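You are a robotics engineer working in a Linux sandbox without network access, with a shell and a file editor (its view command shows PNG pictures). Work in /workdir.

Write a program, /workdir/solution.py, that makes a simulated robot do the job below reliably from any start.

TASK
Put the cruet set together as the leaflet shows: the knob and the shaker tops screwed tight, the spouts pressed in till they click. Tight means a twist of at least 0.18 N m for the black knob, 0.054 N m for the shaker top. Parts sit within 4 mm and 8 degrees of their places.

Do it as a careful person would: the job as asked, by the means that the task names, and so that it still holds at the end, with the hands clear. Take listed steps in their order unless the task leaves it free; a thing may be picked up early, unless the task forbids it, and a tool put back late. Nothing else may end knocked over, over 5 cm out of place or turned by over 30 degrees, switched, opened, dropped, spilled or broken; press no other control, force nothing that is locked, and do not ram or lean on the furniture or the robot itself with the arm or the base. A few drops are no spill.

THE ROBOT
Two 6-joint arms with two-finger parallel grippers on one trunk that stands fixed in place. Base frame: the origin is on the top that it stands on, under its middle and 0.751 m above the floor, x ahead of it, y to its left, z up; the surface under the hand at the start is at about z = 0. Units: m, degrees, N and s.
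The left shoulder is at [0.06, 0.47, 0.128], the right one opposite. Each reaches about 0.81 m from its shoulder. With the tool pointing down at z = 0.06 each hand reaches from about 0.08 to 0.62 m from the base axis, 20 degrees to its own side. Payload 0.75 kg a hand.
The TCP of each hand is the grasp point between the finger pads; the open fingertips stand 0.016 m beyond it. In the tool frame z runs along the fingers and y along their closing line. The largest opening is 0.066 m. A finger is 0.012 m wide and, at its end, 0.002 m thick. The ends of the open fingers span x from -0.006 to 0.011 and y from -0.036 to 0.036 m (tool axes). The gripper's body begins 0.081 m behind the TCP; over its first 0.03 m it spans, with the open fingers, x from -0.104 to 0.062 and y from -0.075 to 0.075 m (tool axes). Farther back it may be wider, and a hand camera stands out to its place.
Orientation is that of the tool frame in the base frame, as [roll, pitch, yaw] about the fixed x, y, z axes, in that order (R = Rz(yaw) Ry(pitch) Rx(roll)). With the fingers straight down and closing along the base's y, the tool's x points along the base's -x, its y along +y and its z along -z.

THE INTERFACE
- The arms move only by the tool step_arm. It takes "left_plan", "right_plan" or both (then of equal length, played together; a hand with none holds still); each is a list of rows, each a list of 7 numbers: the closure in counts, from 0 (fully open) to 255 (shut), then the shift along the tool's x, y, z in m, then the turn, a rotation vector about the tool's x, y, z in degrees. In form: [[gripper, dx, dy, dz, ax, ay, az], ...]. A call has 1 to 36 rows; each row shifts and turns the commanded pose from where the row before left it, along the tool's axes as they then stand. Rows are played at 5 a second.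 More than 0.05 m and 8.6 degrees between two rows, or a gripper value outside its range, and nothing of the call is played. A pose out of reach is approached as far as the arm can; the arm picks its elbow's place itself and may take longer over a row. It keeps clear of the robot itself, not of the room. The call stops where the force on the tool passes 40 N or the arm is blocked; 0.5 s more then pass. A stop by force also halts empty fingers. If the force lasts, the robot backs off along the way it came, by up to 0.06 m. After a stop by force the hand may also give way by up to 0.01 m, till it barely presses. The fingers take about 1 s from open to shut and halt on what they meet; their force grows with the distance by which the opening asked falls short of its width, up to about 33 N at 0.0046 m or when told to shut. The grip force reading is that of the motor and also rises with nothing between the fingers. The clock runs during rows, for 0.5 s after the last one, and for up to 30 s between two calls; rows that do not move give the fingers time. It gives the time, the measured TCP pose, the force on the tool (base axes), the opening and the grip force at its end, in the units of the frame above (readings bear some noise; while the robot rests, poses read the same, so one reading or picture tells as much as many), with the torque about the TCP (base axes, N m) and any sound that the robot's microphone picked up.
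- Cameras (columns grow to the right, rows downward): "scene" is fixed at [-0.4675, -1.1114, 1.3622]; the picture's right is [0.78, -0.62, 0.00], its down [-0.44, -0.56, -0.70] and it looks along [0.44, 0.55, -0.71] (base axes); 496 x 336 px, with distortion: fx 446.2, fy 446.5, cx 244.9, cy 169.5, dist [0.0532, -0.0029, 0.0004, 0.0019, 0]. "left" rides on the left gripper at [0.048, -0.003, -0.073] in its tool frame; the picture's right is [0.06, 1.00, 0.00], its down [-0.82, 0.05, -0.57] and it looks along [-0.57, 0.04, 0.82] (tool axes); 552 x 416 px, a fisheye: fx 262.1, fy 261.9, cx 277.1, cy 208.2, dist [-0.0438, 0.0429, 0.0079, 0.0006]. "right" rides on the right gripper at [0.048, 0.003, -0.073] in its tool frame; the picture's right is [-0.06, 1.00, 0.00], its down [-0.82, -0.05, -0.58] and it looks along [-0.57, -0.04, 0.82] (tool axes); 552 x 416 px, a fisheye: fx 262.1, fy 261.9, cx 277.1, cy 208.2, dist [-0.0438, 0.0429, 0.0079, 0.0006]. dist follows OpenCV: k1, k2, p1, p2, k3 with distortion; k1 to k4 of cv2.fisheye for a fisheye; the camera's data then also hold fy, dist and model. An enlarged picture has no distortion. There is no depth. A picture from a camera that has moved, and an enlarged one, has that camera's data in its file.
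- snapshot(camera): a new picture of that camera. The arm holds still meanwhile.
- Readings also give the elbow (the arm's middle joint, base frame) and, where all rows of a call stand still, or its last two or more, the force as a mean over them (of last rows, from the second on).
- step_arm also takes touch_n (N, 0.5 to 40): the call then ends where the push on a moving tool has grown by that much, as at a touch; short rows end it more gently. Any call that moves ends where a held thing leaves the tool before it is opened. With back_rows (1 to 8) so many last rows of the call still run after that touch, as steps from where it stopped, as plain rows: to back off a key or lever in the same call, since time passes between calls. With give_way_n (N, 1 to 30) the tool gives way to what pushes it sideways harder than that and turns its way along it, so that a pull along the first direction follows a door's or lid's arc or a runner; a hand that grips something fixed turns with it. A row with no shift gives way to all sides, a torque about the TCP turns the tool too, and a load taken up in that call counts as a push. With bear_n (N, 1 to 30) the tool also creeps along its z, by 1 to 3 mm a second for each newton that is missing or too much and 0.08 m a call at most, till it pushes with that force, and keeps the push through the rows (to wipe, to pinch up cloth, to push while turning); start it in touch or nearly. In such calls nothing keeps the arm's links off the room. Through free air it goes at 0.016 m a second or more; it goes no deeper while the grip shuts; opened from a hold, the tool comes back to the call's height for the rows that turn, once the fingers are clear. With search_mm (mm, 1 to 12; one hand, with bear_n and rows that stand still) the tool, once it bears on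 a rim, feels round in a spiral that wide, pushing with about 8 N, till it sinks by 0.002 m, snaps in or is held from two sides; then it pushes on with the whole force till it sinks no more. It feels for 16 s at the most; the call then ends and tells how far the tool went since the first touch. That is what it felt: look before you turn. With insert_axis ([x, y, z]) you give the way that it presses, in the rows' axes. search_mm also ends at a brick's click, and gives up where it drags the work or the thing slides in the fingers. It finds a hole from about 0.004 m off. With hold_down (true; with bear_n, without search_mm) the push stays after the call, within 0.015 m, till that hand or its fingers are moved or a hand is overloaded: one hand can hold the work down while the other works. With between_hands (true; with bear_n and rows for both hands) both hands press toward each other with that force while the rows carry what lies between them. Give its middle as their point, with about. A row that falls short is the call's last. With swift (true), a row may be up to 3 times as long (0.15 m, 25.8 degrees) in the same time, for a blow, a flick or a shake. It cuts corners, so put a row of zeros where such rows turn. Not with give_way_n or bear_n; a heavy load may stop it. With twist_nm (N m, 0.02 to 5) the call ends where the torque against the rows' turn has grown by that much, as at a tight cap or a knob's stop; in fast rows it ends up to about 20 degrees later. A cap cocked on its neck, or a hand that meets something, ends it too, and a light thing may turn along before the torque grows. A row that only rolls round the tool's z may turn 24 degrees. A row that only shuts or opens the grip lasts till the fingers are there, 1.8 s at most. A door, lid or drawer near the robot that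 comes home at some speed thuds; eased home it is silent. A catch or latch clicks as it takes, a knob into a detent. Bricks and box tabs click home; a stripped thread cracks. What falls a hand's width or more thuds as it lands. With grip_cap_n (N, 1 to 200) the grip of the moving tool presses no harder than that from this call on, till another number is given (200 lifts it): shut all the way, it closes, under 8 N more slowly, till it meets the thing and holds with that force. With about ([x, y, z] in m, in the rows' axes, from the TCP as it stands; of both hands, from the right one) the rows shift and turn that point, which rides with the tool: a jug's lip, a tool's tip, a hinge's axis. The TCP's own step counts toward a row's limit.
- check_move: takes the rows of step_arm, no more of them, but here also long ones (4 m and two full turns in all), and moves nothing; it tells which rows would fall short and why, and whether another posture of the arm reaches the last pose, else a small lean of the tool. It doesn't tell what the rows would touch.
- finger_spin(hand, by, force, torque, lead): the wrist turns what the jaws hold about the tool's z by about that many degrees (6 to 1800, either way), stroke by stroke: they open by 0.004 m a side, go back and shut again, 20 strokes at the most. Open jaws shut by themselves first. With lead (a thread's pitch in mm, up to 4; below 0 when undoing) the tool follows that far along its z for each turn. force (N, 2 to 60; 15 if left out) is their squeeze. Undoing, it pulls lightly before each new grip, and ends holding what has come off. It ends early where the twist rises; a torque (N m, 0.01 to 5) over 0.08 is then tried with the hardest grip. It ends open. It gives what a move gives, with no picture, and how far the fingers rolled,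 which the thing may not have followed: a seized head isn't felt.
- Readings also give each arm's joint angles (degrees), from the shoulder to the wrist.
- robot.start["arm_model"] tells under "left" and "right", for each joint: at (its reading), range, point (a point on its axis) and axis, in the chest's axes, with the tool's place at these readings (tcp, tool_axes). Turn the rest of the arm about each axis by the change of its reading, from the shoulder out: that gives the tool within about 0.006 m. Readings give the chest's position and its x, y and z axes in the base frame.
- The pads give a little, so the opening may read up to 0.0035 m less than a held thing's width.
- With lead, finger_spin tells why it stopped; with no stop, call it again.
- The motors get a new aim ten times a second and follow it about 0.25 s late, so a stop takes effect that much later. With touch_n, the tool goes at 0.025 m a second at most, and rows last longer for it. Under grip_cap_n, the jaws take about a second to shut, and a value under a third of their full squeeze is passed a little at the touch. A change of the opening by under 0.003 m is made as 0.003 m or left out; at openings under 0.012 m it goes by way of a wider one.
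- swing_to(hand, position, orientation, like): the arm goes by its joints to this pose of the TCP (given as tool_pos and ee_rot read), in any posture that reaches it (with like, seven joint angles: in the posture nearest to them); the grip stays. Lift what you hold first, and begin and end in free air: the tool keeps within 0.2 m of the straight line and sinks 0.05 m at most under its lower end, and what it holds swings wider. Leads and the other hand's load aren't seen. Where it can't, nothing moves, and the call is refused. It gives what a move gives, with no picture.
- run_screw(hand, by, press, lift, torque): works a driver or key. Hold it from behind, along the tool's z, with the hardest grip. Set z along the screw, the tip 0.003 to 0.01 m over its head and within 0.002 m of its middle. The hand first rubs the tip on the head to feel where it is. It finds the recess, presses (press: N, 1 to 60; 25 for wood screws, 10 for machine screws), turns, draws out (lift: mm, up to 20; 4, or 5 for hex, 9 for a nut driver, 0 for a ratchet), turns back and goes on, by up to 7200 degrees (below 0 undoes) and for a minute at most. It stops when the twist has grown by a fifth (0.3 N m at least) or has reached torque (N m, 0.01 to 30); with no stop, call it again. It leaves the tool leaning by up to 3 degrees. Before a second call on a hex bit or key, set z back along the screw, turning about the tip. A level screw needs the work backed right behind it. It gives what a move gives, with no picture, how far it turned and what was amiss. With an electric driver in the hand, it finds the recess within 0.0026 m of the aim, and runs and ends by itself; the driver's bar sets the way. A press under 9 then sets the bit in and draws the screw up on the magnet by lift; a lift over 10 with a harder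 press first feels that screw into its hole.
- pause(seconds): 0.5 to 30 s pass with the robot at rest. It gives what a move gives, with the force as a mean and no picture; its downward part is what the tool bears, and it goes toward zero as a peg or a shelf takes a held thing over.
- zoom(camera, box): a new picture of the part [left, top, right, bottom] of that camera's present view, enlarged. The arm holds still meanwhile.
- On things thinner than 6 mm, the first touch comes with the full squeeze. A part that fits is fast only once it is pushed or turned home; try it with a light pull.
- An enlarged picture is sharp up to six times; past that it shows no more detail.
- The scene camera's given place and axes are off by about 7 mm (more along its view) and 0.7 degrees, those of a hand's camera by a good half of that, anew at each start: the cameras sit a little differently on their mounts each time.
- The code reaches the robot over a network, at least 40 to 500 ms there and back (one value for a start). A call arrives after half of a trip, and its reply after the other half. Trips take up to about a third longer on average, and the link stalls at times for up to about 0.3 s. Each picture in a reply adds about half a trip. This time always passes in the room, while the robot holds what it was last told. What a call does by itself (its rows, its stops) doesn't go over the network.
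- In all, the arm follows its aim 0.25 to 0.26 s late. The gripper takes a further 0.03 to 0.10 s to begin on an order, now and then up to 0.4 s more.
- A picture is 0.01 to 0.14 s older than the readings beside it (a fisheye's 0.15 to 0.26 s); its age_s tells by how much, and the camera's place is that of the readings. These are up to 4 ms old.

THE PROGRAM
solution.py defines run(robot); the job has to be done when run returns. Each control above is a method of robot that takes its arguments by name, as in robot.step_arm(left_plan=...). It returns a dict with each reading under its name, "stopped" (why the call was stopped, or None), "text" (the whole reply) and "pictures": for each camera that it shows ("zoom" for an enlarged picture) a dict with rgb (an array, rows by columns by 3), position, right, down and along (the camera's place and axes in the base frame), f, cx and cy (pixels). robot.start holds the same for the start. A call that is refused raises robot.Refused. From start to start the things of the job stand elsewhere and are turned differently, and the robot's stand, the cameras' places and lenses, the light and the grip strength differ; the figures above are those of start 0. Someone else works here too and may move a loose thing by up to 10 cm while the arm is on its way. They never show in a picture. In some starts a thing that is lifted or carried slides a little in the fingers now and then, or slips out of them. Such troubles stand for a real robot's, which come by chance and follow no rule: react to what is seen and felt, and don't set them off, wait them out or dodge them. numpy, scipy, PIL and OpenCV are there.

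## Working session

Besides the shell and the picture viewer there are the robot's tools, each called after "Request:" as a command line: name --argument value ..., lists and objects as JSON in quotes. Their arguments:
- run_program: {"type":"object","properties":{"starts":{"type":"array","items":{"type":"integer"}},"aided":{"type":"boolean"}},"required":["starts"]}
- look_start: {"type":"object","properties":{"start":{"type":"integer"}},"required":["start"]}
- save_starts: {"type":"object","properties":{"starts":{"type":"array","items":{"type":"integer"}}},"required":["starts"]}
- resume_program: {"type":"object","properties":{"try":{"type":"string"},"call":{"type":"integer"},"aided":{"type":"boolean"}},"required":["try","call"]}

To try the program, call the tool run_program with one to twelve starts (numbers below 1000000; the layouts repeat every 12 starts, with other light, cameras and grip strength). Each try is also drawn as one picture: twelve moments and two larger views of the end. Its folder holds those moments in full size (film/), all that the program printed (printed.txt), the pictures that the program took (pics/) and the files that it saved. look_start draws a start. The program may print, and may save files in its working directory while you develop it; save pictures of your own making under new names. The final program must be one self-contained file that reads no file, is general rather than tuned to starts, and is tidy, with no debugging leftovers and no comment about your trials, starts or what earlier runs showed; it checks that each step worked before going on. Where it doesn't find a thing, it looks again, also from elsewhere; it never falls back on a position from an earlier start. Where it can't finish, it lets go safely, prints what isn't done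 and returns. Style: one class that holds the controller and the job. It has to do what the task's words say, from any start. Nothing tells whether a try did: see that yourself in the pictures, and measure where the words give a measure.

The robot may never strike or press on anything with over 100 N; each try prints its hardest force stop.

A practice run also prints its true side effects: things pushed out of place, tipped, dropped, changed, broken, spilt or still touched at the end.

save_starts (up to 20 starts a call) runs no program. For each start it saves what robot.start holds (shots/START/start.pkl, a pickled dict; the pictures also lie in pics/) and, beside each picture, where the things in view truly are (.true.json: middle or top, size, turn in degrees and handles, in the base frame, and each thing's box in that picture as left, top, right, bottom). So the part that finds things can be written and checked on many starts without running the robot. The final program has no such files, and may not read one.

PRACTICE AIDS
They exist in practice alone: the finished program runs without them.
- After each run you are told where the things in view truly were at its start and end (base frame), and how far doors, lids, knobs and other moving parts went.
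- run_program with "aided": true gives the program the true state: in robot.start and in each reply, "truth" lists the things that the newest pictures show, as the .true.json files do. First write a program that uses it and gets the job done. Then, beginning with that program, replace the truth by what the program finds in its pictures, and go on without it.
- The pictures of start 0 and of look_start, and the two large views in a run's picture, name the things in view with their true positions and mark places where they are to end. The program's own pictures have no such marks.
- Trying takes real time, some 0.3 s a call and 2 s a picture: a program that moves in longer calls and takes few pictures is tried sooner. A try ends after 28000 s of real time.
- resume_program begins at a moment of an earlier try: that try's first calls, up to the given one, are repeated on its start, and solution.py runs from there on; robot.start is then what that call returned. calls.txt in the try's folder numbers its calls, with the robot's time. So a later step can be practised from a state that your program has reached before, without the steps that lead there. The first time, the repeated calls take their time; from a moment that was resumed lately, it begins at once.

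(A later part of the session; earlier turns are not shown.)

```bash
cd /workdir; cat src/a_head.py src/a_world.py src/a_x_shapes.py
```

```text
"""Assemble the cruet set with two soft arms and their hand cameras."""
import itertools
from types import SimpleNamespace as Record

import cv2
import numpy as np
from scipy import ndimage
from scipy.sparse import coo_matrix
from scipy.sparse.csgraph import connected_components
from scipy.spatial.distance import cdist
from scipy.spatial.transform import Rotation

MM = 1e-3
DEG = np.pi / 180
EX, EY, UP = np.eye(3)
HANDS = ("left", "right")

# Arm geometry. Joint angles are kept in the right arm's sign convention.
SIDE = {"left": 1.0, "right": -1.0}
JOINT_SIGNS = {"left": np.array([-1.0, 1, 1, -1, 1, -1]), "right": np.ones(6)}
NOMINAL = {hand: Record(shoulder=np.array([0.06, 0.47 * SIDE[hand], 0.1279]), tilt=np.eye(3)) for hand in HANDS}
UPPER_ARM = np.array([0.05955, 0.0, 0.3])
FOREARM = 0.3
HAND_LENGTH = 0.1997
JOINT_LOW = np.array([-150, -95, 27, -140, 14, -166]) * DEG
JOINT_HIGH = np.array([150, 66, 168, 140, 120, 166]) * DEG
FULL_OPENING = 0.066
FINGERTIP = 0.016
PAD_CENTRE = 0.003
CAMERA_PLACE = {"left": np.array([48.41, -2.72, -74.25]) * MM, "right": np.array([47.67, 2.52, -72.42]) * MM}
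CAMERA_TURN = {"left": np.array([-28.08, -26.42, 83.62]) * DEG, "right": np.array([-26.9, -28.51, 90.19]) * DEG}

# Usual size of an arm's errors: joint offsets, shift and turn of its camera, shift and tilt of its base.
ERROR_SIZES = np.r_[np.array([1.0, 0.5, 0.5, 2.5, 1.8, 2.5]) * DEG, np.array([6, 3, 6]) * MM, [0.23 * DEG] * 3,
                    np.array([3, 1.5, 2]) * MM, np.array([0.15, 0.6]) * DEG]

# Servo model: stiffness (N m/rad), dry friction (as an angle) and its growth with load.
STIFFNESS = np.array([43.0, 265.0, 238.0, 50.0, 150.0, 10.4])
FRICTION = np.array([0.19, 0.32, 0.35, 0.19, 0.21, 0.17]) * DEG
LOAD_FRICTION = np.array([0.0, 0.32, 0.08, 0.0, 0.0, 0.0])
LINK_MASSES = (0.79, 0.32, 0.52)
PUSH_RATE = 2.5

# Survey poses: TCP x, y, z, then the tool's heading and lean in degrees.
SURVEY = {
    "left": [(0.21, 0.03, 0.26, 50, -20), (0.15, 0.16, 0.24, 70, -20), (0.40, 0.28, 0.20, 10, 25),
             (0.27, 0.42, 0.23, -30, -25), (0.44, 0.11, 0.21, -120, 40), (0.17, 0.15, 0.26, -140, -25),
             (0.33, 0.16, 0.22, -160, -20), (0.26, 0.36, 0.21, -120, -20), (0.28, 0.38, 0.20, -90, -5)],
    "right": [(0.17, -0.17, 0.26, 10, -25), (0.15, -0.28, 0.21, 10, 35), (0.39, -0.32, 0.21, -140, -15),
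              (0.23, -0.43, 0.25, -20, -25), (0.20, -0.42, 0.27, 10, -10), (0.33, -0.20, 0.23, 70, 50),
              (0.37, -0.19, 0.18, -170, -25), (0.35, -0.09, 0.25, 130, -25), (0.35, -0.49, 0.24, 40, -25)],
}


def unit(v):
    v = np.asarray(v, float)
    return v / np.maximum(np.linalg.norm(v, axis=-1, keepdims=True), 1e-12)


def norm(v):
    return np.sqrt(np.einsum("...i,...i->...", v, v))


def dot(a, b):
    return np.einsum("...i,...i->...", a, b)


def angle_between(a, b):
    return np.arccos(np.clip(dot(unit(a), unit(b)), -1, 1))


def turn(vector):
    """Rotation matrices of rotation vectors."""
    vector = np.asarray(vector, float)
    return Rotation.from_rotvec(vector.reshape(-1, 3)).as_matrix().reshape(vector.shape + (3,))


def turn_vector(matrix):
    return Rotation.from_matrix(matrix.reshape(-1, 3, 3)).as_rotvec().reshape(matrix.shape[:-1])


def turn_about(axis, angle):
    """Rotation matrices about coordinate axis 0, 1 or 2."""
    cos, sin = np.cos(angle), np.sin(angle)
    matrix = np.zeros(np.shape(angle) + (3, 3))
    i, j = (axis + 1) % 3, (axis + 2) % 3
    matrix[..., axis, axis] = 1
    matrix[..., i, i] = matrix[..., j, j] = cos
    matrix[..., j, i], matrix[..., i, j] = sin, -sin
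    return matrix


def turn_onto(a, b):
    """The shortest rotation that takes direction a to direction b."""
    axis = np.cross(a, b)
    if norm(axis) < 1e-9:
        axis = frame_along(a)[:, 0]
    return turn(unit(axis) * angle_between(a, b))


def frame_along(axis):
    """A frame whose z is the given axis and whose x is level."""
    axis = unit(axis)
    x = unit(np.cross(UP, axis) + 1e-6 * EX)
    y = unit(np.cross(axis, x))
    return np.stack([np.cross(y, axis), y, axis], -1)


def apply(matrix, vector):
    return np.einsum("...ij,...j->...i", matrix, vector)


def skew(v):
    return np.cross(np.eye(3), v[..., None, :])


def heading(angle):
    return np.stack([np.cos(angle), np.sin(angle), np.zeros_like(angle)], -1)


def tool_frame(yaw, lean):
    """A tool that leans from straight down toward a heading, with its camera underneath."""
    return turn_about(2, yaw) @ turn_about(1, -lean) @ np.diag([-1.0, 1.0, -1.0])


def arm_frames(arm, q):
    """TCP position and frame, joint axes and a point on each axis."""
    q = np.asarray(q, float)
    waist = arm.tilt @ turn_about(2, q[..., 0])
    upper = waist @ turn_about(1, q[..., 1])
    fore = upper @ turn_about(1, q[..., 2])
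    rolled = fore @ turn_about(2, q[..., 3])
    pitched = rolled @ turn_about(1, q[..., 4])
    tool = pitched @ turn_about(2, q[..., 5])
    elbow = arm.shoulder + upper @ UPPER_ARM
    wrist = elbow + FOREARM * fore[..., 2]
    shoulder = np.broadcast_to(arm.shoulder, elbow.shape)
    axes = [waist[..., 2], waist[..., 1], waist[..., 1], fore[..., 2], rolled[..., 1], tool[..., 2]]
    points = [shoulder, shoulder, elbow, wrist, wrist, wrist]
    return wrist + HAND_LENGTH * tool[..., 2], tool, np.stack(axes, -2), np.stack(points, -2)


def forward(arm, q):
    return arm_frames(arm, q)[:2]


def jacobian(arm, q, point):
    _, _, axes, points = arm_frames(arm, q)
    return np.vstack([np.cross(axes, point - points).T, axes.T])


def inverse(arm, position, frame):
    """Joint angles for TCP poses, and how far they stay inside the joint limits."""
    wrist = (position - HAND_LENGTH * frame[..., 2] - arm.shoulder) @ arm.tilt
    upper, bend = norm(UPPER_ARM), np.arctan2(UPPER_ARM[0], UPPER_ARM[2])
    cos = np.clip((dot(wrist, wrist) - upper ** 2 - FOREARM ** 2) / (2 * upper * FOREARM), -1, 1)
    elbow = np.arccos(cos)
    waist = np.arctan2(wrist[..., 1], wrist[..., 0])
    shoulder = (np.arctan2(norm(wrist[..., :2]), wrist[..., 2]) - bend
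                - np.arctan2(FOREARM * np.sin(elbow), upper + FOREARM * cos))
    fore = arm.tilt @ turn_about(2, waist) @ turn_about(1, shoulder + elbow + bend)
    rest = np.swapaxes(fore, -1, -2) @ frame
    q = np.stack([waist, shoulder, elbow + bend, np.arctan2(rest[..., 1, 2], rest[..., 0, 2]),
                  np.arccos(np.clip(rest[..., 2, 2], -1, 1)),
                  np.arctan2(rest[..., 2, 1], -rest[..., 2, 0])], -1)
    return q, np.minimum(q - JOINT_LOW, JOINT_HIGH - q).min(-1)


def project(view, points):
    """Pixels at which base-frame points appear."""
    local = (points - view.centre) @ view.frame
    if view.dist is None:
        scale = 1 / np.maximum(local[..., 2], 1e-6)
    else:
        radius = norm(local[..., :2]) + 1e-12
        angle = np.arctan2(radius, local[..., 2])
        scale = angle * np.polyval(view.dist, angle ** 2) / radius
    return local[..., :2] * scale[..., None] * view.focal + view.middle


def bearings(view, pixels):
    """Unit rays through pixels, in the camera's frame."""
    flat = (np.asarray(pixels, float) - view.middle) / view.focal
    if view.dist is None:
        return unit(np.concatenate([flat, np.ones_like(flat[..., :1])], -1))
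    radius = norm(flat) + 1e-12
    angles = np.linspace(0, 1.6, 400)
    angle = np.interp(radius, angles * np.polyval(view.dist, angles ** 2), angles)
    return np.concatenate([flat * (np.sin(angle) / radius)[..., None], np.cos(angle)[..., None]], -1)


# A solid is one row: centre (3), frame (9), half sizes (3), radius at the bottom and the top.
def box(low, high):
    low, high = np.array(low) * MM, np.array(high) * MM
    return np.r_[(low + high) / 2, np.eye(3).ravel(), (high - low) / 2, 0, 0]


def cone(bottom, top, radius, top_radius=None, at=(0, 0)):
    radii = [radius, radius if top_radius is None else top_radius]
    return np.r_[np.r_[at, (bottom + top) / 2] * MM, np.eye(3).ravel(),
                 np.r_[0, 0, (top - bottom) / 2, radii] * MM]


def rod_between(start, end, radius):
    return np.r_[(start + end) / 2, frame_along(end - start).ravel(),
                 0, 0, norm(end - start) / 2, radius, radius]


def placed_solids(solids, position, frame):
    moved = np.array(solids, float)
    moved[:, :3] = position + moved[:, :3] @ frame.T
    moved[:, 3:12] = (frame @ moved[:, 3:12].reshape(-1, 3, 3)).reshape(-1, 9)
    return moved


def solid_distance(solid, points):
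    local = (points - solid[:3]) @ solid[3:12].reshape(3, 3)
    half, (bottom, top) = solid[12:15], solid[15:]
    along = abs(local[..., 2]) - half[2]
    if bottom or top:
        slope = (top - bottom) / (2 * half[2])
        radius = (top + bottom) / 2 + slope * np.clip(local[..., 2], -half[2], half[2])
        across = (norm(local[..., :2]) - radius) / np.hypot(1, slope)
    else:
        x, y = abs(local[..., 0]) - half[0], abs(local[..., 1]) - half[1]
        across = np.where((x > 0) & (y > 0), np.hypot(x, y), np.maximum(x, y))
    return np.where((across > 0) & (along > 0), np.hypot(across, along), np.maximum(across, along))


def distance_to(solids, points, limit):
    """Signed distance from each point to the nearest solid, exact up to the limit."""
    flat = points.reshape(-1, 3)
    nearest = np.full(len(flat), float(limit))
    if len(solids) and len(flat):
        extent = solids[:, 12:15] + solids[:, 15:].max(1)[:, None] * [1, 1, 0]
        extent = apply(abs(solids[:, 3:12]).reshape(-1, 3, 3), extent) + limit
        low, high = solids[:, :3] - extent, solids[:, :3] + extent
        x, y, z = np.ascontiguousarray(flat.T)
        for k in np.flatnonzero(((low < flat.max(0)) & (high > flat.min(0))).all(1)):
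            near = np.flatnonzero((z < high[k, 2]) & (y > low[k, 1]) & (y < high[k, 1])
                                  & (x > low[k, 0]) & (x < high[k, 0]))
            if len(near):
                nearest[near] = np.minimum(nearest[near], solid_distance(solids[k], flat[near]))
    return nearest.reshape(points.shape[:-1])


def hidden_by(solids, eyes, points):
    """Which lines of sight from points to eyes pass through a solid, a little under its skin."""
    skin, hidden = 0.7 * MM, np.zeros(len(points), bool)
    sights = eyes - points
    halves = solids[:, 12:15] + solids[:, 15:].max(1)[:, None] * [1, 1, 0] - skin
    offsets = solids[:, None, :3] - points
    share = np.clip(dot(offsets, sights) / dot(sights, sights), 0, 1)
    near = norm(offsets - share[..., None] * sights) < norm(halves)[:, None]
    for k in np.flatnonzero(near.any(1)):
        tried, frame = np.flatnonzero(near[k] & ~hidden), solids[k, 3:12].reshape(3, 3)
        start, way = -offsets[k, tried] @ frame, sights[tried] @ frame + 1e-12
        bounds = np.sort([(-halves[k] - start) / way, (halves[k] - start) / way], 0)
        enter, leave = np.maximum(bounds[0].max(1), 0), np.minimum(bounds[1].min(1), 1)
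        hit = enter < leave
        if solids[k, 15:].any():
            closest = np.clip(-dot(start[:, :2], way[:, :2]) / dot(way[:, :2], way[:, :2]), enter, leave)
            probes = start + np.array([enter, closest, leave])[..., None] * way
            radius = np.interp(probes[..., 2], solids[k, 14] * np.array([-1, 1]), solids[k, 15:])
            hit &= (norm(probes[..., :2]) < radius - skin).any(0)
        hidden[tried] = hit
    return hidden


def finger_balls():
    """Balls (x, y, z, radius) that fill one finger, y counted from its tip's inner face."""
    balls = []
    for z in (14.5, 11, 7, 2, -4, -11, -20, -31, -44, -58):
        inner = 0.095 * (16 - z)
        radius = (np.interp(z, [-45, -33, 6, 16], [27, 24, 5.5, 2.5]) - inner) / 2
        low = np.interp(z, [-45, -35, 0, 16], [-23, -19, -6, -1.5]) + radius
        high = np.interp(z, [-45, -35, 0, 16], [31, 23, 12, 8.5]) - radius
        balls += [(x, inner + radius, z, radius) for x in np.linspace(low, high, 3)]
    return np.array(balls) * MM


FINGER_BALLS = finger_balls()
BODY_BALLS = np.array(
    [(x, y, -85, 15) for x in (-7, 7) for y in range(-62, 63, 31)]
    + [(x, y, z, 8) for x in (-14, 14) for y in (-69, 69) for z in (-78, -92)]
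    + [(32, 0, -82, 10), (52, 0, -80, 12), (-26, 0, -102, 14), (-45, 0, -114, 15), (-8, 0, -114, 28),
       (0, 0, -150, 34), (0, 0, -198, 40)]
    + [(x, y, z, 18) for x, z in ((-72, -118), (-92, -108)) for y in (-9, 9)]) * MM
HAND_SOLIDS = np.array([box((-23, -60, -72), (31, 60, 16)), box((-22, -76, -100), (64, 76, -70)),
                        box((-106, -24, -136), (22, 24, -92)), cone(-235, -130, 36)])
ROBOT_SOLIDS = np.array(
    [box((-2000, -2000, -200), (2000, 2000, 0)), cone(0, 95, 52),
     rod_between(np.array([0, 0, 0.07]), np.array([-0.17, 0, 0.64]), 0.025)]
    + [solid for y in (-470, 470) for solid in (cone(0, 12, 108, at=(60, y)), cone(0, 160, 68, at=(60, y)))])
# The robot refuses to bring a hand, as its motors read it, this near to the arm's own base.
BASE_GUARD = {hand: cone(0, 60, 63, 78, at=(68, 470 * SIDE[hand])) for hand in HANDS}
GUARD_MARGIN = 0.031
# What the arms keep out of until the table has been looked at.
UNSEEN = np.array([box((60, -560, 0), (560, 560, 125)), box((170, -80, 0), (400, 80, 185)),
                   box((520, -300, 0), (800, 140, 130)), box((590, -300, 0), (800, 140, 275))])
# What lies round the work area is never looked at.
SURROUNDS = np.array([box((-300, -1200, 0), (1200, -630, 300)), box((-300, 630, 0), (1200, 1200, 300)),
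                      box((700, -700, 0), (1200, 700, 300))])


def hand_balls(opening):
    finger = FINGER_BALLS + [0, opening / 2, 0, 0]
    return np.vstack([finger, finger * [1, -1, 1, 1], BODY_BALLS])


def ring(radius, height, spacing, at=(0, 0)):
    """Points, tangents and outward directions round a level circle (mm)."""
    count = max(int(2 * np.pi * radius / spacing), 10)
    outward = heading(np.arange(count) * 2 * np.pi / count)
    return np.r_[at, height] + radius * outward, np.cross(UP, outward), outward


def edge_rows(points, tangents, face, other_face, crease, concave=False):
    """Edge samples: point, tangent, both faces' normals, weight as a crease, and concavity."""
    columns = [np.broadcast_to(part, points.shape) for part in (points * MM, tangents, face, other_face)]
    return np.hstack(columns + [np.tile([crease, concave], (len(points), 1))])


def box_edges(low, high, spacing, inward=False, standing=True):
    """The top and bottom edges of a box (mm), or those of a recess."""
    corners = np.array([low[:2], (high[0], low[1]), high[:2], (low[0], high[1])], float)
    rows = []
    for start, end in zip(corners, np.roll(corners, -1, 0)):
        count = max(int(norm(end - start) / spacing), 1)
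        line = start + (np.arange(count)[:, None] + 0.5) / count * (end - start)
        tangent = unit(np.r_[end - start, 0])
        side = np.cross(tangent, UP) * (-1 if inward else 1)
        rows.append(edge_rows(np.c_[line, np.full(count, high[2])], tangent, side, UP, 0.7))
        rows.append(edge_rows(np.c_[line, np.full(count, low[2])], tangent, side, UP if standing else -UP, 0.7, standing))
< truncated lines 335-386 >
...      around = heading(np.arange(8) * np.pi / 4) * (girth - size) if radius > 0.005 else np.zeros((1, 3))
                balls += [np.r_[centre + point + height * UP, size if radius > 0.005 else radius] for point in around]
        else:
            size = half.min()
            grid = [np.linspace(size - h, h - size, int((h - size) / 0.011) + 1) for h in half]
            balls += [np.r_[centre + point, size] for point in itertools.product(*grid)]
    shape.balls = np.array(balls)
    shape.hull = shape.edges[:, :3] if shape.turned else np.array(list(itertools.product(*zip(low, high))))
    return shape


def turned_shape(name, colours, profile, solids, spacing, mass, **traits):
    """A turned part; colours is one tint, or a list of bands (tint, from height, to height)."""
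    colours = [(colours, 0, 200)] if isinstance(colours, str) else colours
    edges, limbs, skin = turned_surface(profile, spacing, colours)
    return finish_shape(Record(name=name, tints=[band[0] for band in colours], edges=edges, limbs=limbs, skin=skin, turned=True,
                               profile=np.array(profile) * MM, solids=[cone(*row) for row in solids],
                               spacing=spacing * MM, mass=mass, **traits))


def flat_shape(name, tint, edges, solids, spacing, mass, skin, post=None):
    """A part with straight edges, and perhaps a turned post on its z axis."""
    limbs = np.zeros((0, 4))
    if post:
        rings, limbs, _ = turned_surface(post, 2.5)
        edges = edges + [rings]
    skin = np.array([(x * MM, y * MM, z * MM, 0, 0, 1, (3 * spacing * MM) ** 2, 0) for x, y, z in skin])
    return finish_shape(Record(name=name, tints=(tint,), edges=np.vstack(edges), limbs=limbs, skin=skin,
                               turned=False, solids=solids, spacing=spacing * MM, mass=mass))


def bottle_shape(name, tint):
    return turned_shape(name, [(tint, 0, 35), (tint, 58, 108)], [(0, 0), (20, 0), (22, 2), (22, 73), (21.3, 76.5), (12.2, 93.2), (12.2, 107),
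                                        (11.2, 108), (8.4, 108), (8.4, 100)],
                        [(0, 75, 22), (75, 93, 22, 12.2), (93, 108, 12.2)], 3.5, 0.1)


def caster_shape(name, tint):
    return turned_shape(name, [(tint, 0, 36), (tint, 54, 68)], [(0, 0), (16, 0), (18, 2), (18, 56), (17.3, 57.6), (15.5, 58.3), (13.4, 58.3),
                                        (13.4, 68), (0, 68)], [(0, 58, 18), (58, 68, 13.4)], 3.0, 0.06)


def tube_shape(name, tint, radius, height, spacing):
    return turned_shape(name, tint, [(4.6, 3), (4.6, 0), (radius, 0), (radius, height), (4.6, height), (4.6, height - 3)],
                        [(0, height, radius)], spacing, 0.02)


# The stand and the rack have their origin under the rod, x toward the back and y to the left.
TRAY_FLOOR = 0.014
RACK_PLATE = 0.032
RACK_HOLES = {"oil": (22, 70, 22.8), "vinegar": (22, -70, 22.8), "salt": (-50, 78, 18.8), "pepper": (-50, 26, 18.8),
              "sugar": (-50, -26, 18.8), "pot": (-50, -78, 18.8)}
SHAPES = {shape.name: shape for shape in (
    flat_shape("stand", "wood",
               [box_edges((-87, -120, 0), (63, 120, 20), 6), box_edges((-80, -113, 14), (56, 113, 20), 6, True)],
               [box((-87, -120, 0), (63, 120, 14)), box((-87, -120, 14), (-80, 120, 20)), box((56, -120, 14), (63, 120, 20)),
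                box((-87, -120, 14), (63, -113, 20)), box((-87, 113, 14), (63, 120, 20)), cone(14, 182, 4)], 6, 0.35,
               itertools.product(range(-66, 50, 18), range(-99, 100, 18), [14]),
               post=[(4, 14), (4, 167), (3.8, 168), (3.8, 180.5), (2.7, 182), (0, 182)]),
    flat_shape("rack", "steel",
               [box_edges((-79, -112, 28), (55, 112, 32), 5, standing=False)]
               + [hole_edges(radius, 28, 32, 4, (x, y)) for x, y, radius in RACK_HOLES.values()],
               [box((-79, -112, 28), (55, 112, 32)), cone(32, 52, 12)]
               + [cone(0, 28, 4, at=(x, y)) for x in (-73, 49) for y in (-106, 106)], 5, 0.2,
               itertools.product((-74, -20, -8), range(-100, 101, 20), [32]),
               post=[(20, 32), (12, 32), (12, 52), (4.7, 52), (4.7, 48)]),
    flat_shape("plain board", "board", [box_edges((-134, -134, 0), (134, 134, 10), 9)],
               [box((-134, -134, 0), (134, 134, 10))], 9, 0, itertools.product(range(-121, 122, 27), range(-121, 122, 27), [10])),
    flat_shape("holder board", "board",
               [box_edges((-135, -114, 0), (135, 114, 10), 9), box_edges((-114, -100, 10), (-76, 100, 28), 9)],
               [box((-135, -114, 0), (135, 114, 10)), box((-114, -100, 10), (-76, 100, 28)),
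                box((-102, -77, 28), (-99, -63, 54)), box((-91, -77, 28), (-88, -63, 54)),
                box((-99, -77, 28), (-91, -74, 54)), box((-99, -66, 28), (-91, -63, 54))],
               9, 0, itertools.product(range(-121, 122, 27), range(-100, 101, 25), [10])),
    tube_shape("stem", "wood", 11, 95, 3.0),
    tube_shape("collar", "white", 16, 10, 2.2),
    turned_shape("knob", "black", [(4, 4), (4, 0), (12, 0), (12, 10.3), (17, 14.3), (17, 29), (15.5, 32.5), (12, 34), (0, 34)],
                 [(0, 12, 12), (12, 30, 17), (30, 34, 17, 13)], 2.5, 0.03),
    bottle_shape("oil", "green"),
    bottle_shape("vinegar", "red"),
    turned_shape("spout", [("cork", 0, 11.9), ("metal", 12, 48)],
                 [(0, 0), (6.6, 0), (8.1, 3), (8.1, 12), (12.5, 12), (12.5, 22.5), (12, 23), (4.5, 23), (2.7, 48), (0, 48)],
                 [(0, 12, 8.1), (12, 23, 12.5), (23, 48, 4.5, 2.7)], 2.0, 0.015),
    caster_shape("salt", "white"),
    caster_shape("pepper", "black"),
    caster_shape("sugar", "teal"),
    turned_shape("top", [("metal", 12, 19)], [(0, 12), (14, 12), (14, 0), (17, 0), (17, 12.6), (15.9, 14.8), (13.9, 15.7), (8.5, 17.8), (0, 18.4)],
                 [(0, 14, 17), (14, 18, 16, 8)], 2.2, 0.015),
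    turned_shape("pot", "yellow", [(0, 0), (17, 0), (18, 1), (18, 46), (14.5, 46), (14.5, 36)], [(0, 46, 18)], 2.8, 0.04),
    turned_shape("liner", "blue", [(0, 0), (13, 0), (14, 1), (14, 54), (11, 54), (11, 44)], [(0, 54, 14)], 2.8, 0.02),
    turned_shape("lid", "yellow", [(4.2, 4), (4.2, 0), (9.1, 0), (10.1, 1.8), (10.1, 7), (16, 7), (16, 14.2), (15.4, 15.4),
                                      (14.1, 16), (4.2, 16), (4.2, 12)], [(0, 7, 10.1), (7, 16, 16)], 2.2, 0.01),
    turned_shape("dipper", [("scarlet", 26, 44)], [(0, 0), (2, 0), (3.5, 3), (3.5, 26), (7.5, 26), (7.5, 40.8), (6.5, 43), (4.3, 44), (0, 44)],
                 [(0, 26, 3.5), (26, 44, 7.5)], 1.8, 0.005),
)}


def outline(shape, eyes):
    """Edge samples of a shape as seen from eyes in its own frame: points, tangents, weights."""
    edges, eyes = shape.edges, eyes[:, None]
    sight = eyes - edges[:, :3]
    front, other = dot(sight, edges[:, 6:9]) > 0, dot(sight, edges[:, 9:12]) > 0
    weights = np.where(front & other, edges[:, 12], (front != other) * (1 - edges[:, 13]))
    points = [np.broadcast_to(edges[:, :3], sight.shape)]
    tangents, weights = [np.broadcast_to(edges[:, 3:6], sight.shape)], [weights]
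    radius, height, outward, upward = shape.limbs.T
    cos = (radius - upward / outward * (eyes[..., 2] - height)) / (norm(eyes[..., :2]) + 1e-9)
    for sign in (-1, 1):
        radial = heading(np.arctan2(eyes[..., 1], eyes[..., 0]) + sign * np.arccos(np.clip(cos, -1, 1)))
        points.append(radial * radius[:, None] + height[:, None] * UP)
        tangents.append(outward[:, None] * UP - upward[:, None] * radial)
        weights.append((abs(cos) < 1) * np.sqrt(1 - dot(unit(eyes - points[-1]), tangents[-1]) ** 2))
    points, tangents, weights = (np.concatenate(part, 1) for part in (points, tangents, weights))
    shown = np.nonzero(weights)
    weights[shown] *= ~hidden_by(shape.solids[shape.solids[:, 15] > 0], eyes[shown[0], 0], points[shown])
    return points, tangents, weights


def ball_grid(radius, step):
    marks = np.arange(-int(radius / step), int(radius / step) + 1) * step
    points = np.stack(np.meshgrid(marks, marks, marks, indexing="ij"), -1).reshape(-1, 3)
    return points[norm(points) <= radius]


def attitudes(tilts, step):
    """Frames whose z has one of the given tilts from upright, all round in even steps (degrees)."""
    axes = []
    for tilt in np.array(tilts) * DEG:
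        count = max(int(360 * np.sin(tilt) / step + 0.5), 1)
        axes += list(heading(np.arange(count) * 2 * np.pi / count) * np.sin(tilt) + np.cos(tilt) * UP)
    return frame_along(np.array(axes))


TINT_BAND = 6 * MM
# Log brightness, log red/green and log blue/green against the scene's light parts: means, then spreads.
TINTS = {name: np.float32(row).reshape(2, 3) for name, row in {
    "white": (0.25, -0.07, 0.08, 0.22, 0.06, 0.08), "black": (-1.1, 0.04, 0.0, 0.3, 0.07, 0.1),
    "steel": (-0.07, 0.02, 0.02, 0.25, 0.06, 0.07), "metal": (-0.3, 0.02, 0.01, 0.42, 0.08, 0.1),
    "cork": (-0.35, 0.14, -0.28, 0.3, 0.06, 0.1), "wood": (-0.69, 0.29, -0.26, 0.18, 0.06, 0.1),
    "green": (-0.5, -0.14, -0.65, 0.35, 0.08, 0.22), "red": (-0.9, 0.7, 0.0, 0.35, 0.2, 0.12),
    "scarlet": (-0.6, 0.92, -0.2, 0.3, 0.2, 0.12), "teal": (-0.3, -0.53, 0.02, 0.35, 0.18, 0.1),
    "yellow": (-0.25, 0.12, -0.88, 0.4, 0.08, 0.22), "blue": (-0.67, -0.2, 0.69, 0.35, 0.16, 0.22),
    "board": (-0.12, 0.07, -0.17, 0.28, 0.05, 0.09), "table": (-1.28, 0.33, -0.18, 0.27, 0.13, 0.13)}.items()}
BOARDS = ("plain board", "holder board")
LARGE_THINGS = ("stand", "rack")
SMALL_THINGS = ("stem", "collar", "knob", "oil", "vinegar", "spout 1", "spout 2", "salt", "pepper", "sugar",
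                "top 1", "top 2", "top 3", "pot", "liner", "lid", "dipper")
LEAFLET_LEAN = 30 * DEG


def shape_of(name):
    return SHAPES[name.rstrip(" 123")]


LOOSE_ATTITUDES = attitudes((0, 20, 68, 90, 112, 160, 180), 16)
GRID_STEP = 0.005
GRID_LEVELS = np.array([0.012, 0.021, 0.032, 0.042, 0.056])
SURE, DOUBTFUL = 0.45, 0.12
SOCKET_FLOOR = 0.028


def middle_of(thing):
    return thing.position + thing.frame @ thing.shape.middle


def belief(shifts, turns, axes=np.eye(3)):
    """Information matrix of a pose that is known to so many mm and degrees along the given axes."""
    both = np.kron(np.eye(2), axes)
    return both @ np.diag(np.r_[np.ones(3) * shifts * MM, np.ones(3) * turns * DEG] ** -2) @ both.T


def scatter(size):
    """Covariance of a place that is known to so many mm."""
    return np.eye(3) * (size * MM) ** 2


def slack_of(view):
    """How far a picture's camera may be from where it is believed to be."""
    return np.sqrt(np.linalg.eigvalsh(view.slack)[-1])


LOOSE = belief(15, 25)
LEVEL = belief((30, 30, 2), (0.12, 0.12, 17))

# Where the pads may take each shape: from height, to height, radius (mm).
BOTTLE_BANDS, CASTER_BANDS = [(35, 73, 22), (94, 107, 12.2)], [(25, 56, 18)]
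GRIP_BANDS = {"stand": [(150, 180, 4)], "rack": [(33, 52, 12)], "stem": [(35, 95, 11)], "collar": [(0, 10, 16)],
              "knob": [(14, 29, 17)], "oil": BOTTLE_BANDS, "vinegar": BOTTLE_BANDS, "spout": [(25, 44, 3.9)],
              "salt": CASTER_BANDS, "pepper": CASTER_BANDS, "sugar": CASTER_BANDS, "top": [(0, 13, 17)],
              "pot": [(15, 46, 18)], "liner": [(20, 54, 14)], "lid": [(7, 15, 16)], "dipper": [(26, 42, 7.5)]}

# The leaflet's steps: the part, what carries it, its place on that and how deep it goes in (mm).
STEPS = {name: Record(name=name, carrier=carrier, place=np.array(place) * MM, depth=depth * MM) for name, carrier, place, depth in (
    ("rack", "stand", (0, 0, 14), 140), ("stem", "stand", (0, 0, 66), 116), ("collar", "stand", (0, 0, 161), 21),
    ("knob", "stand", (0, 0, 171), 11), ("oil", "rack", (22, 70, 0), 32), ("vinegar", "rack", (22, -70, 0), 32),
    ("spout 1", "oil", (0, 0, 96), 12), ("spout 2", "vinegar", (0, 0, 96), 12), ("salt", "rack", (-50, 78, 0), 32),
    ("pepper", "rack", (-50, 26, 0), 32), ("sugar", "rack", (-50, -26, 0), 32), ("top 1", "salt", (0, 0, 58), 10),
    ("top 2", "pepper", (0, 0, 58), 10), ("top 3", "sugar", (0, 0, 58), 10), ("pot", "rack", (-50, -78, 0), 32),
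    ("liner", "pot", (0, 0, 4), 42), ("lid", "liner", (0, 0, 47), 7), ("dipper", "lid", (0, 0, -10), 26))}
HOVER = 0.007
PICK_PLAY, RELEASE_PLAY = 0.006, 0.004


def grasp_options(shape):
    """Ways to hold a shape across its axis: the tool's lean, its pose for yaw 0, the width, and the length of pad in touch."""
    options = []
    for low, high, radius in GRIP_BANDS[shape.name]:
        line = np.arange(low + 0.5, high)
        heights = np.arange(high + 2, low, -max(2.5, (high - low) / 5))
        for lean, height, depth in itertools.product(range(-135, 136, 15), heights, (11, 5)):
            frame = tool_frame(0.0, lean * DEG)
            position = (height * UP - frame @ [PAD_CENTRE / MM * (lean != 0), 0, depth]) * MM
            x, _, z = ((line[:, None] * UP - position / MM) @ frame).T
            touch = ((z < 16) & (z > -4) & (abs(x - 3.5) < 5 + 0.25 * (16 - z))).sum()
            balls = hand_balls((2 * radius + 2) * MM)
            gap = distance_to(shape.solids, position + balls[:, :3] @ frame.T, 0.05) - balls[:, 3]
            inside = (shape.hull - position) @ frame
            if touch >= 6 and gap.min() > -0.5 * MM and gap[2 * len(FINGER_BALLS):].min() > 0.006:
                options.append(Record(lean=lean, position=position, frame=frame, width=2 * radius * MM, touch=touch * MM,
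                                      height=height * MM, retreat=min(FINGERTIP - inside[:, 2].min(), 0.045) + 0.008))
    return options


def spun(grasp, yaw):
    """A grasp turned round the thing's axis."""
    spin = turn_about(2, yaw)
    return Record(**{**vars(grasp), "position": spin @ grasp.position, "frame": spin @ grasp.frame})


def swept_balls(grasp, play):
    """Balls, in the thing's frame, of a hand that shuts on it or opens and backs away."""
    balls = np.vstack([hand_balls(grasp.width)] + [hand_balls(grasp.width + 2 * play) - [0, 0, back, 0] for back in (0, 0.015, 0.04)])
    balls[:, :3] = grasp.position + balls[:, :3] @ grasp.frame.T
    return balls


# A thread: how high the part sits before it takes, how far it surely turns freely and how far in all, the push and the
# twist (with a margin for the wrist's friction) for tightening, over how many readings that is averaged, and the tool's leans.
THREADS = {"knob": Record(start=0.007, free_turn=1500 * DEG, full_turn=2200 * DEG, push=12, twist=0.29, readings=1, leans=(0,)),
           "top": Record(start=0.0065, free_turn=640 * DEG, full_turn=800 * DEG, push=18, twist=0.1, readings=4,
                         leans=(-30, -15, 15, 30))}
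CLOCKWISE = -np.arange(72) * 5 * DEG
LIGHT_PUSH = 3
STANDOFF = 0.03
CLOSE_MERIT = 0.35
GRIP_FORCE, HARD_GRIP = 22, 200
# Where the stand is put for the work: both hands reach all of it there.
WORK_PLACE = np.array([0.265, 0.005, 0.0])
ATTEMPTS = 6
# Heights over its seat up to which a part counts as home, or as started on its thread or in its bottle.
SEATED, STARTED = 0.003, 0.0095
```

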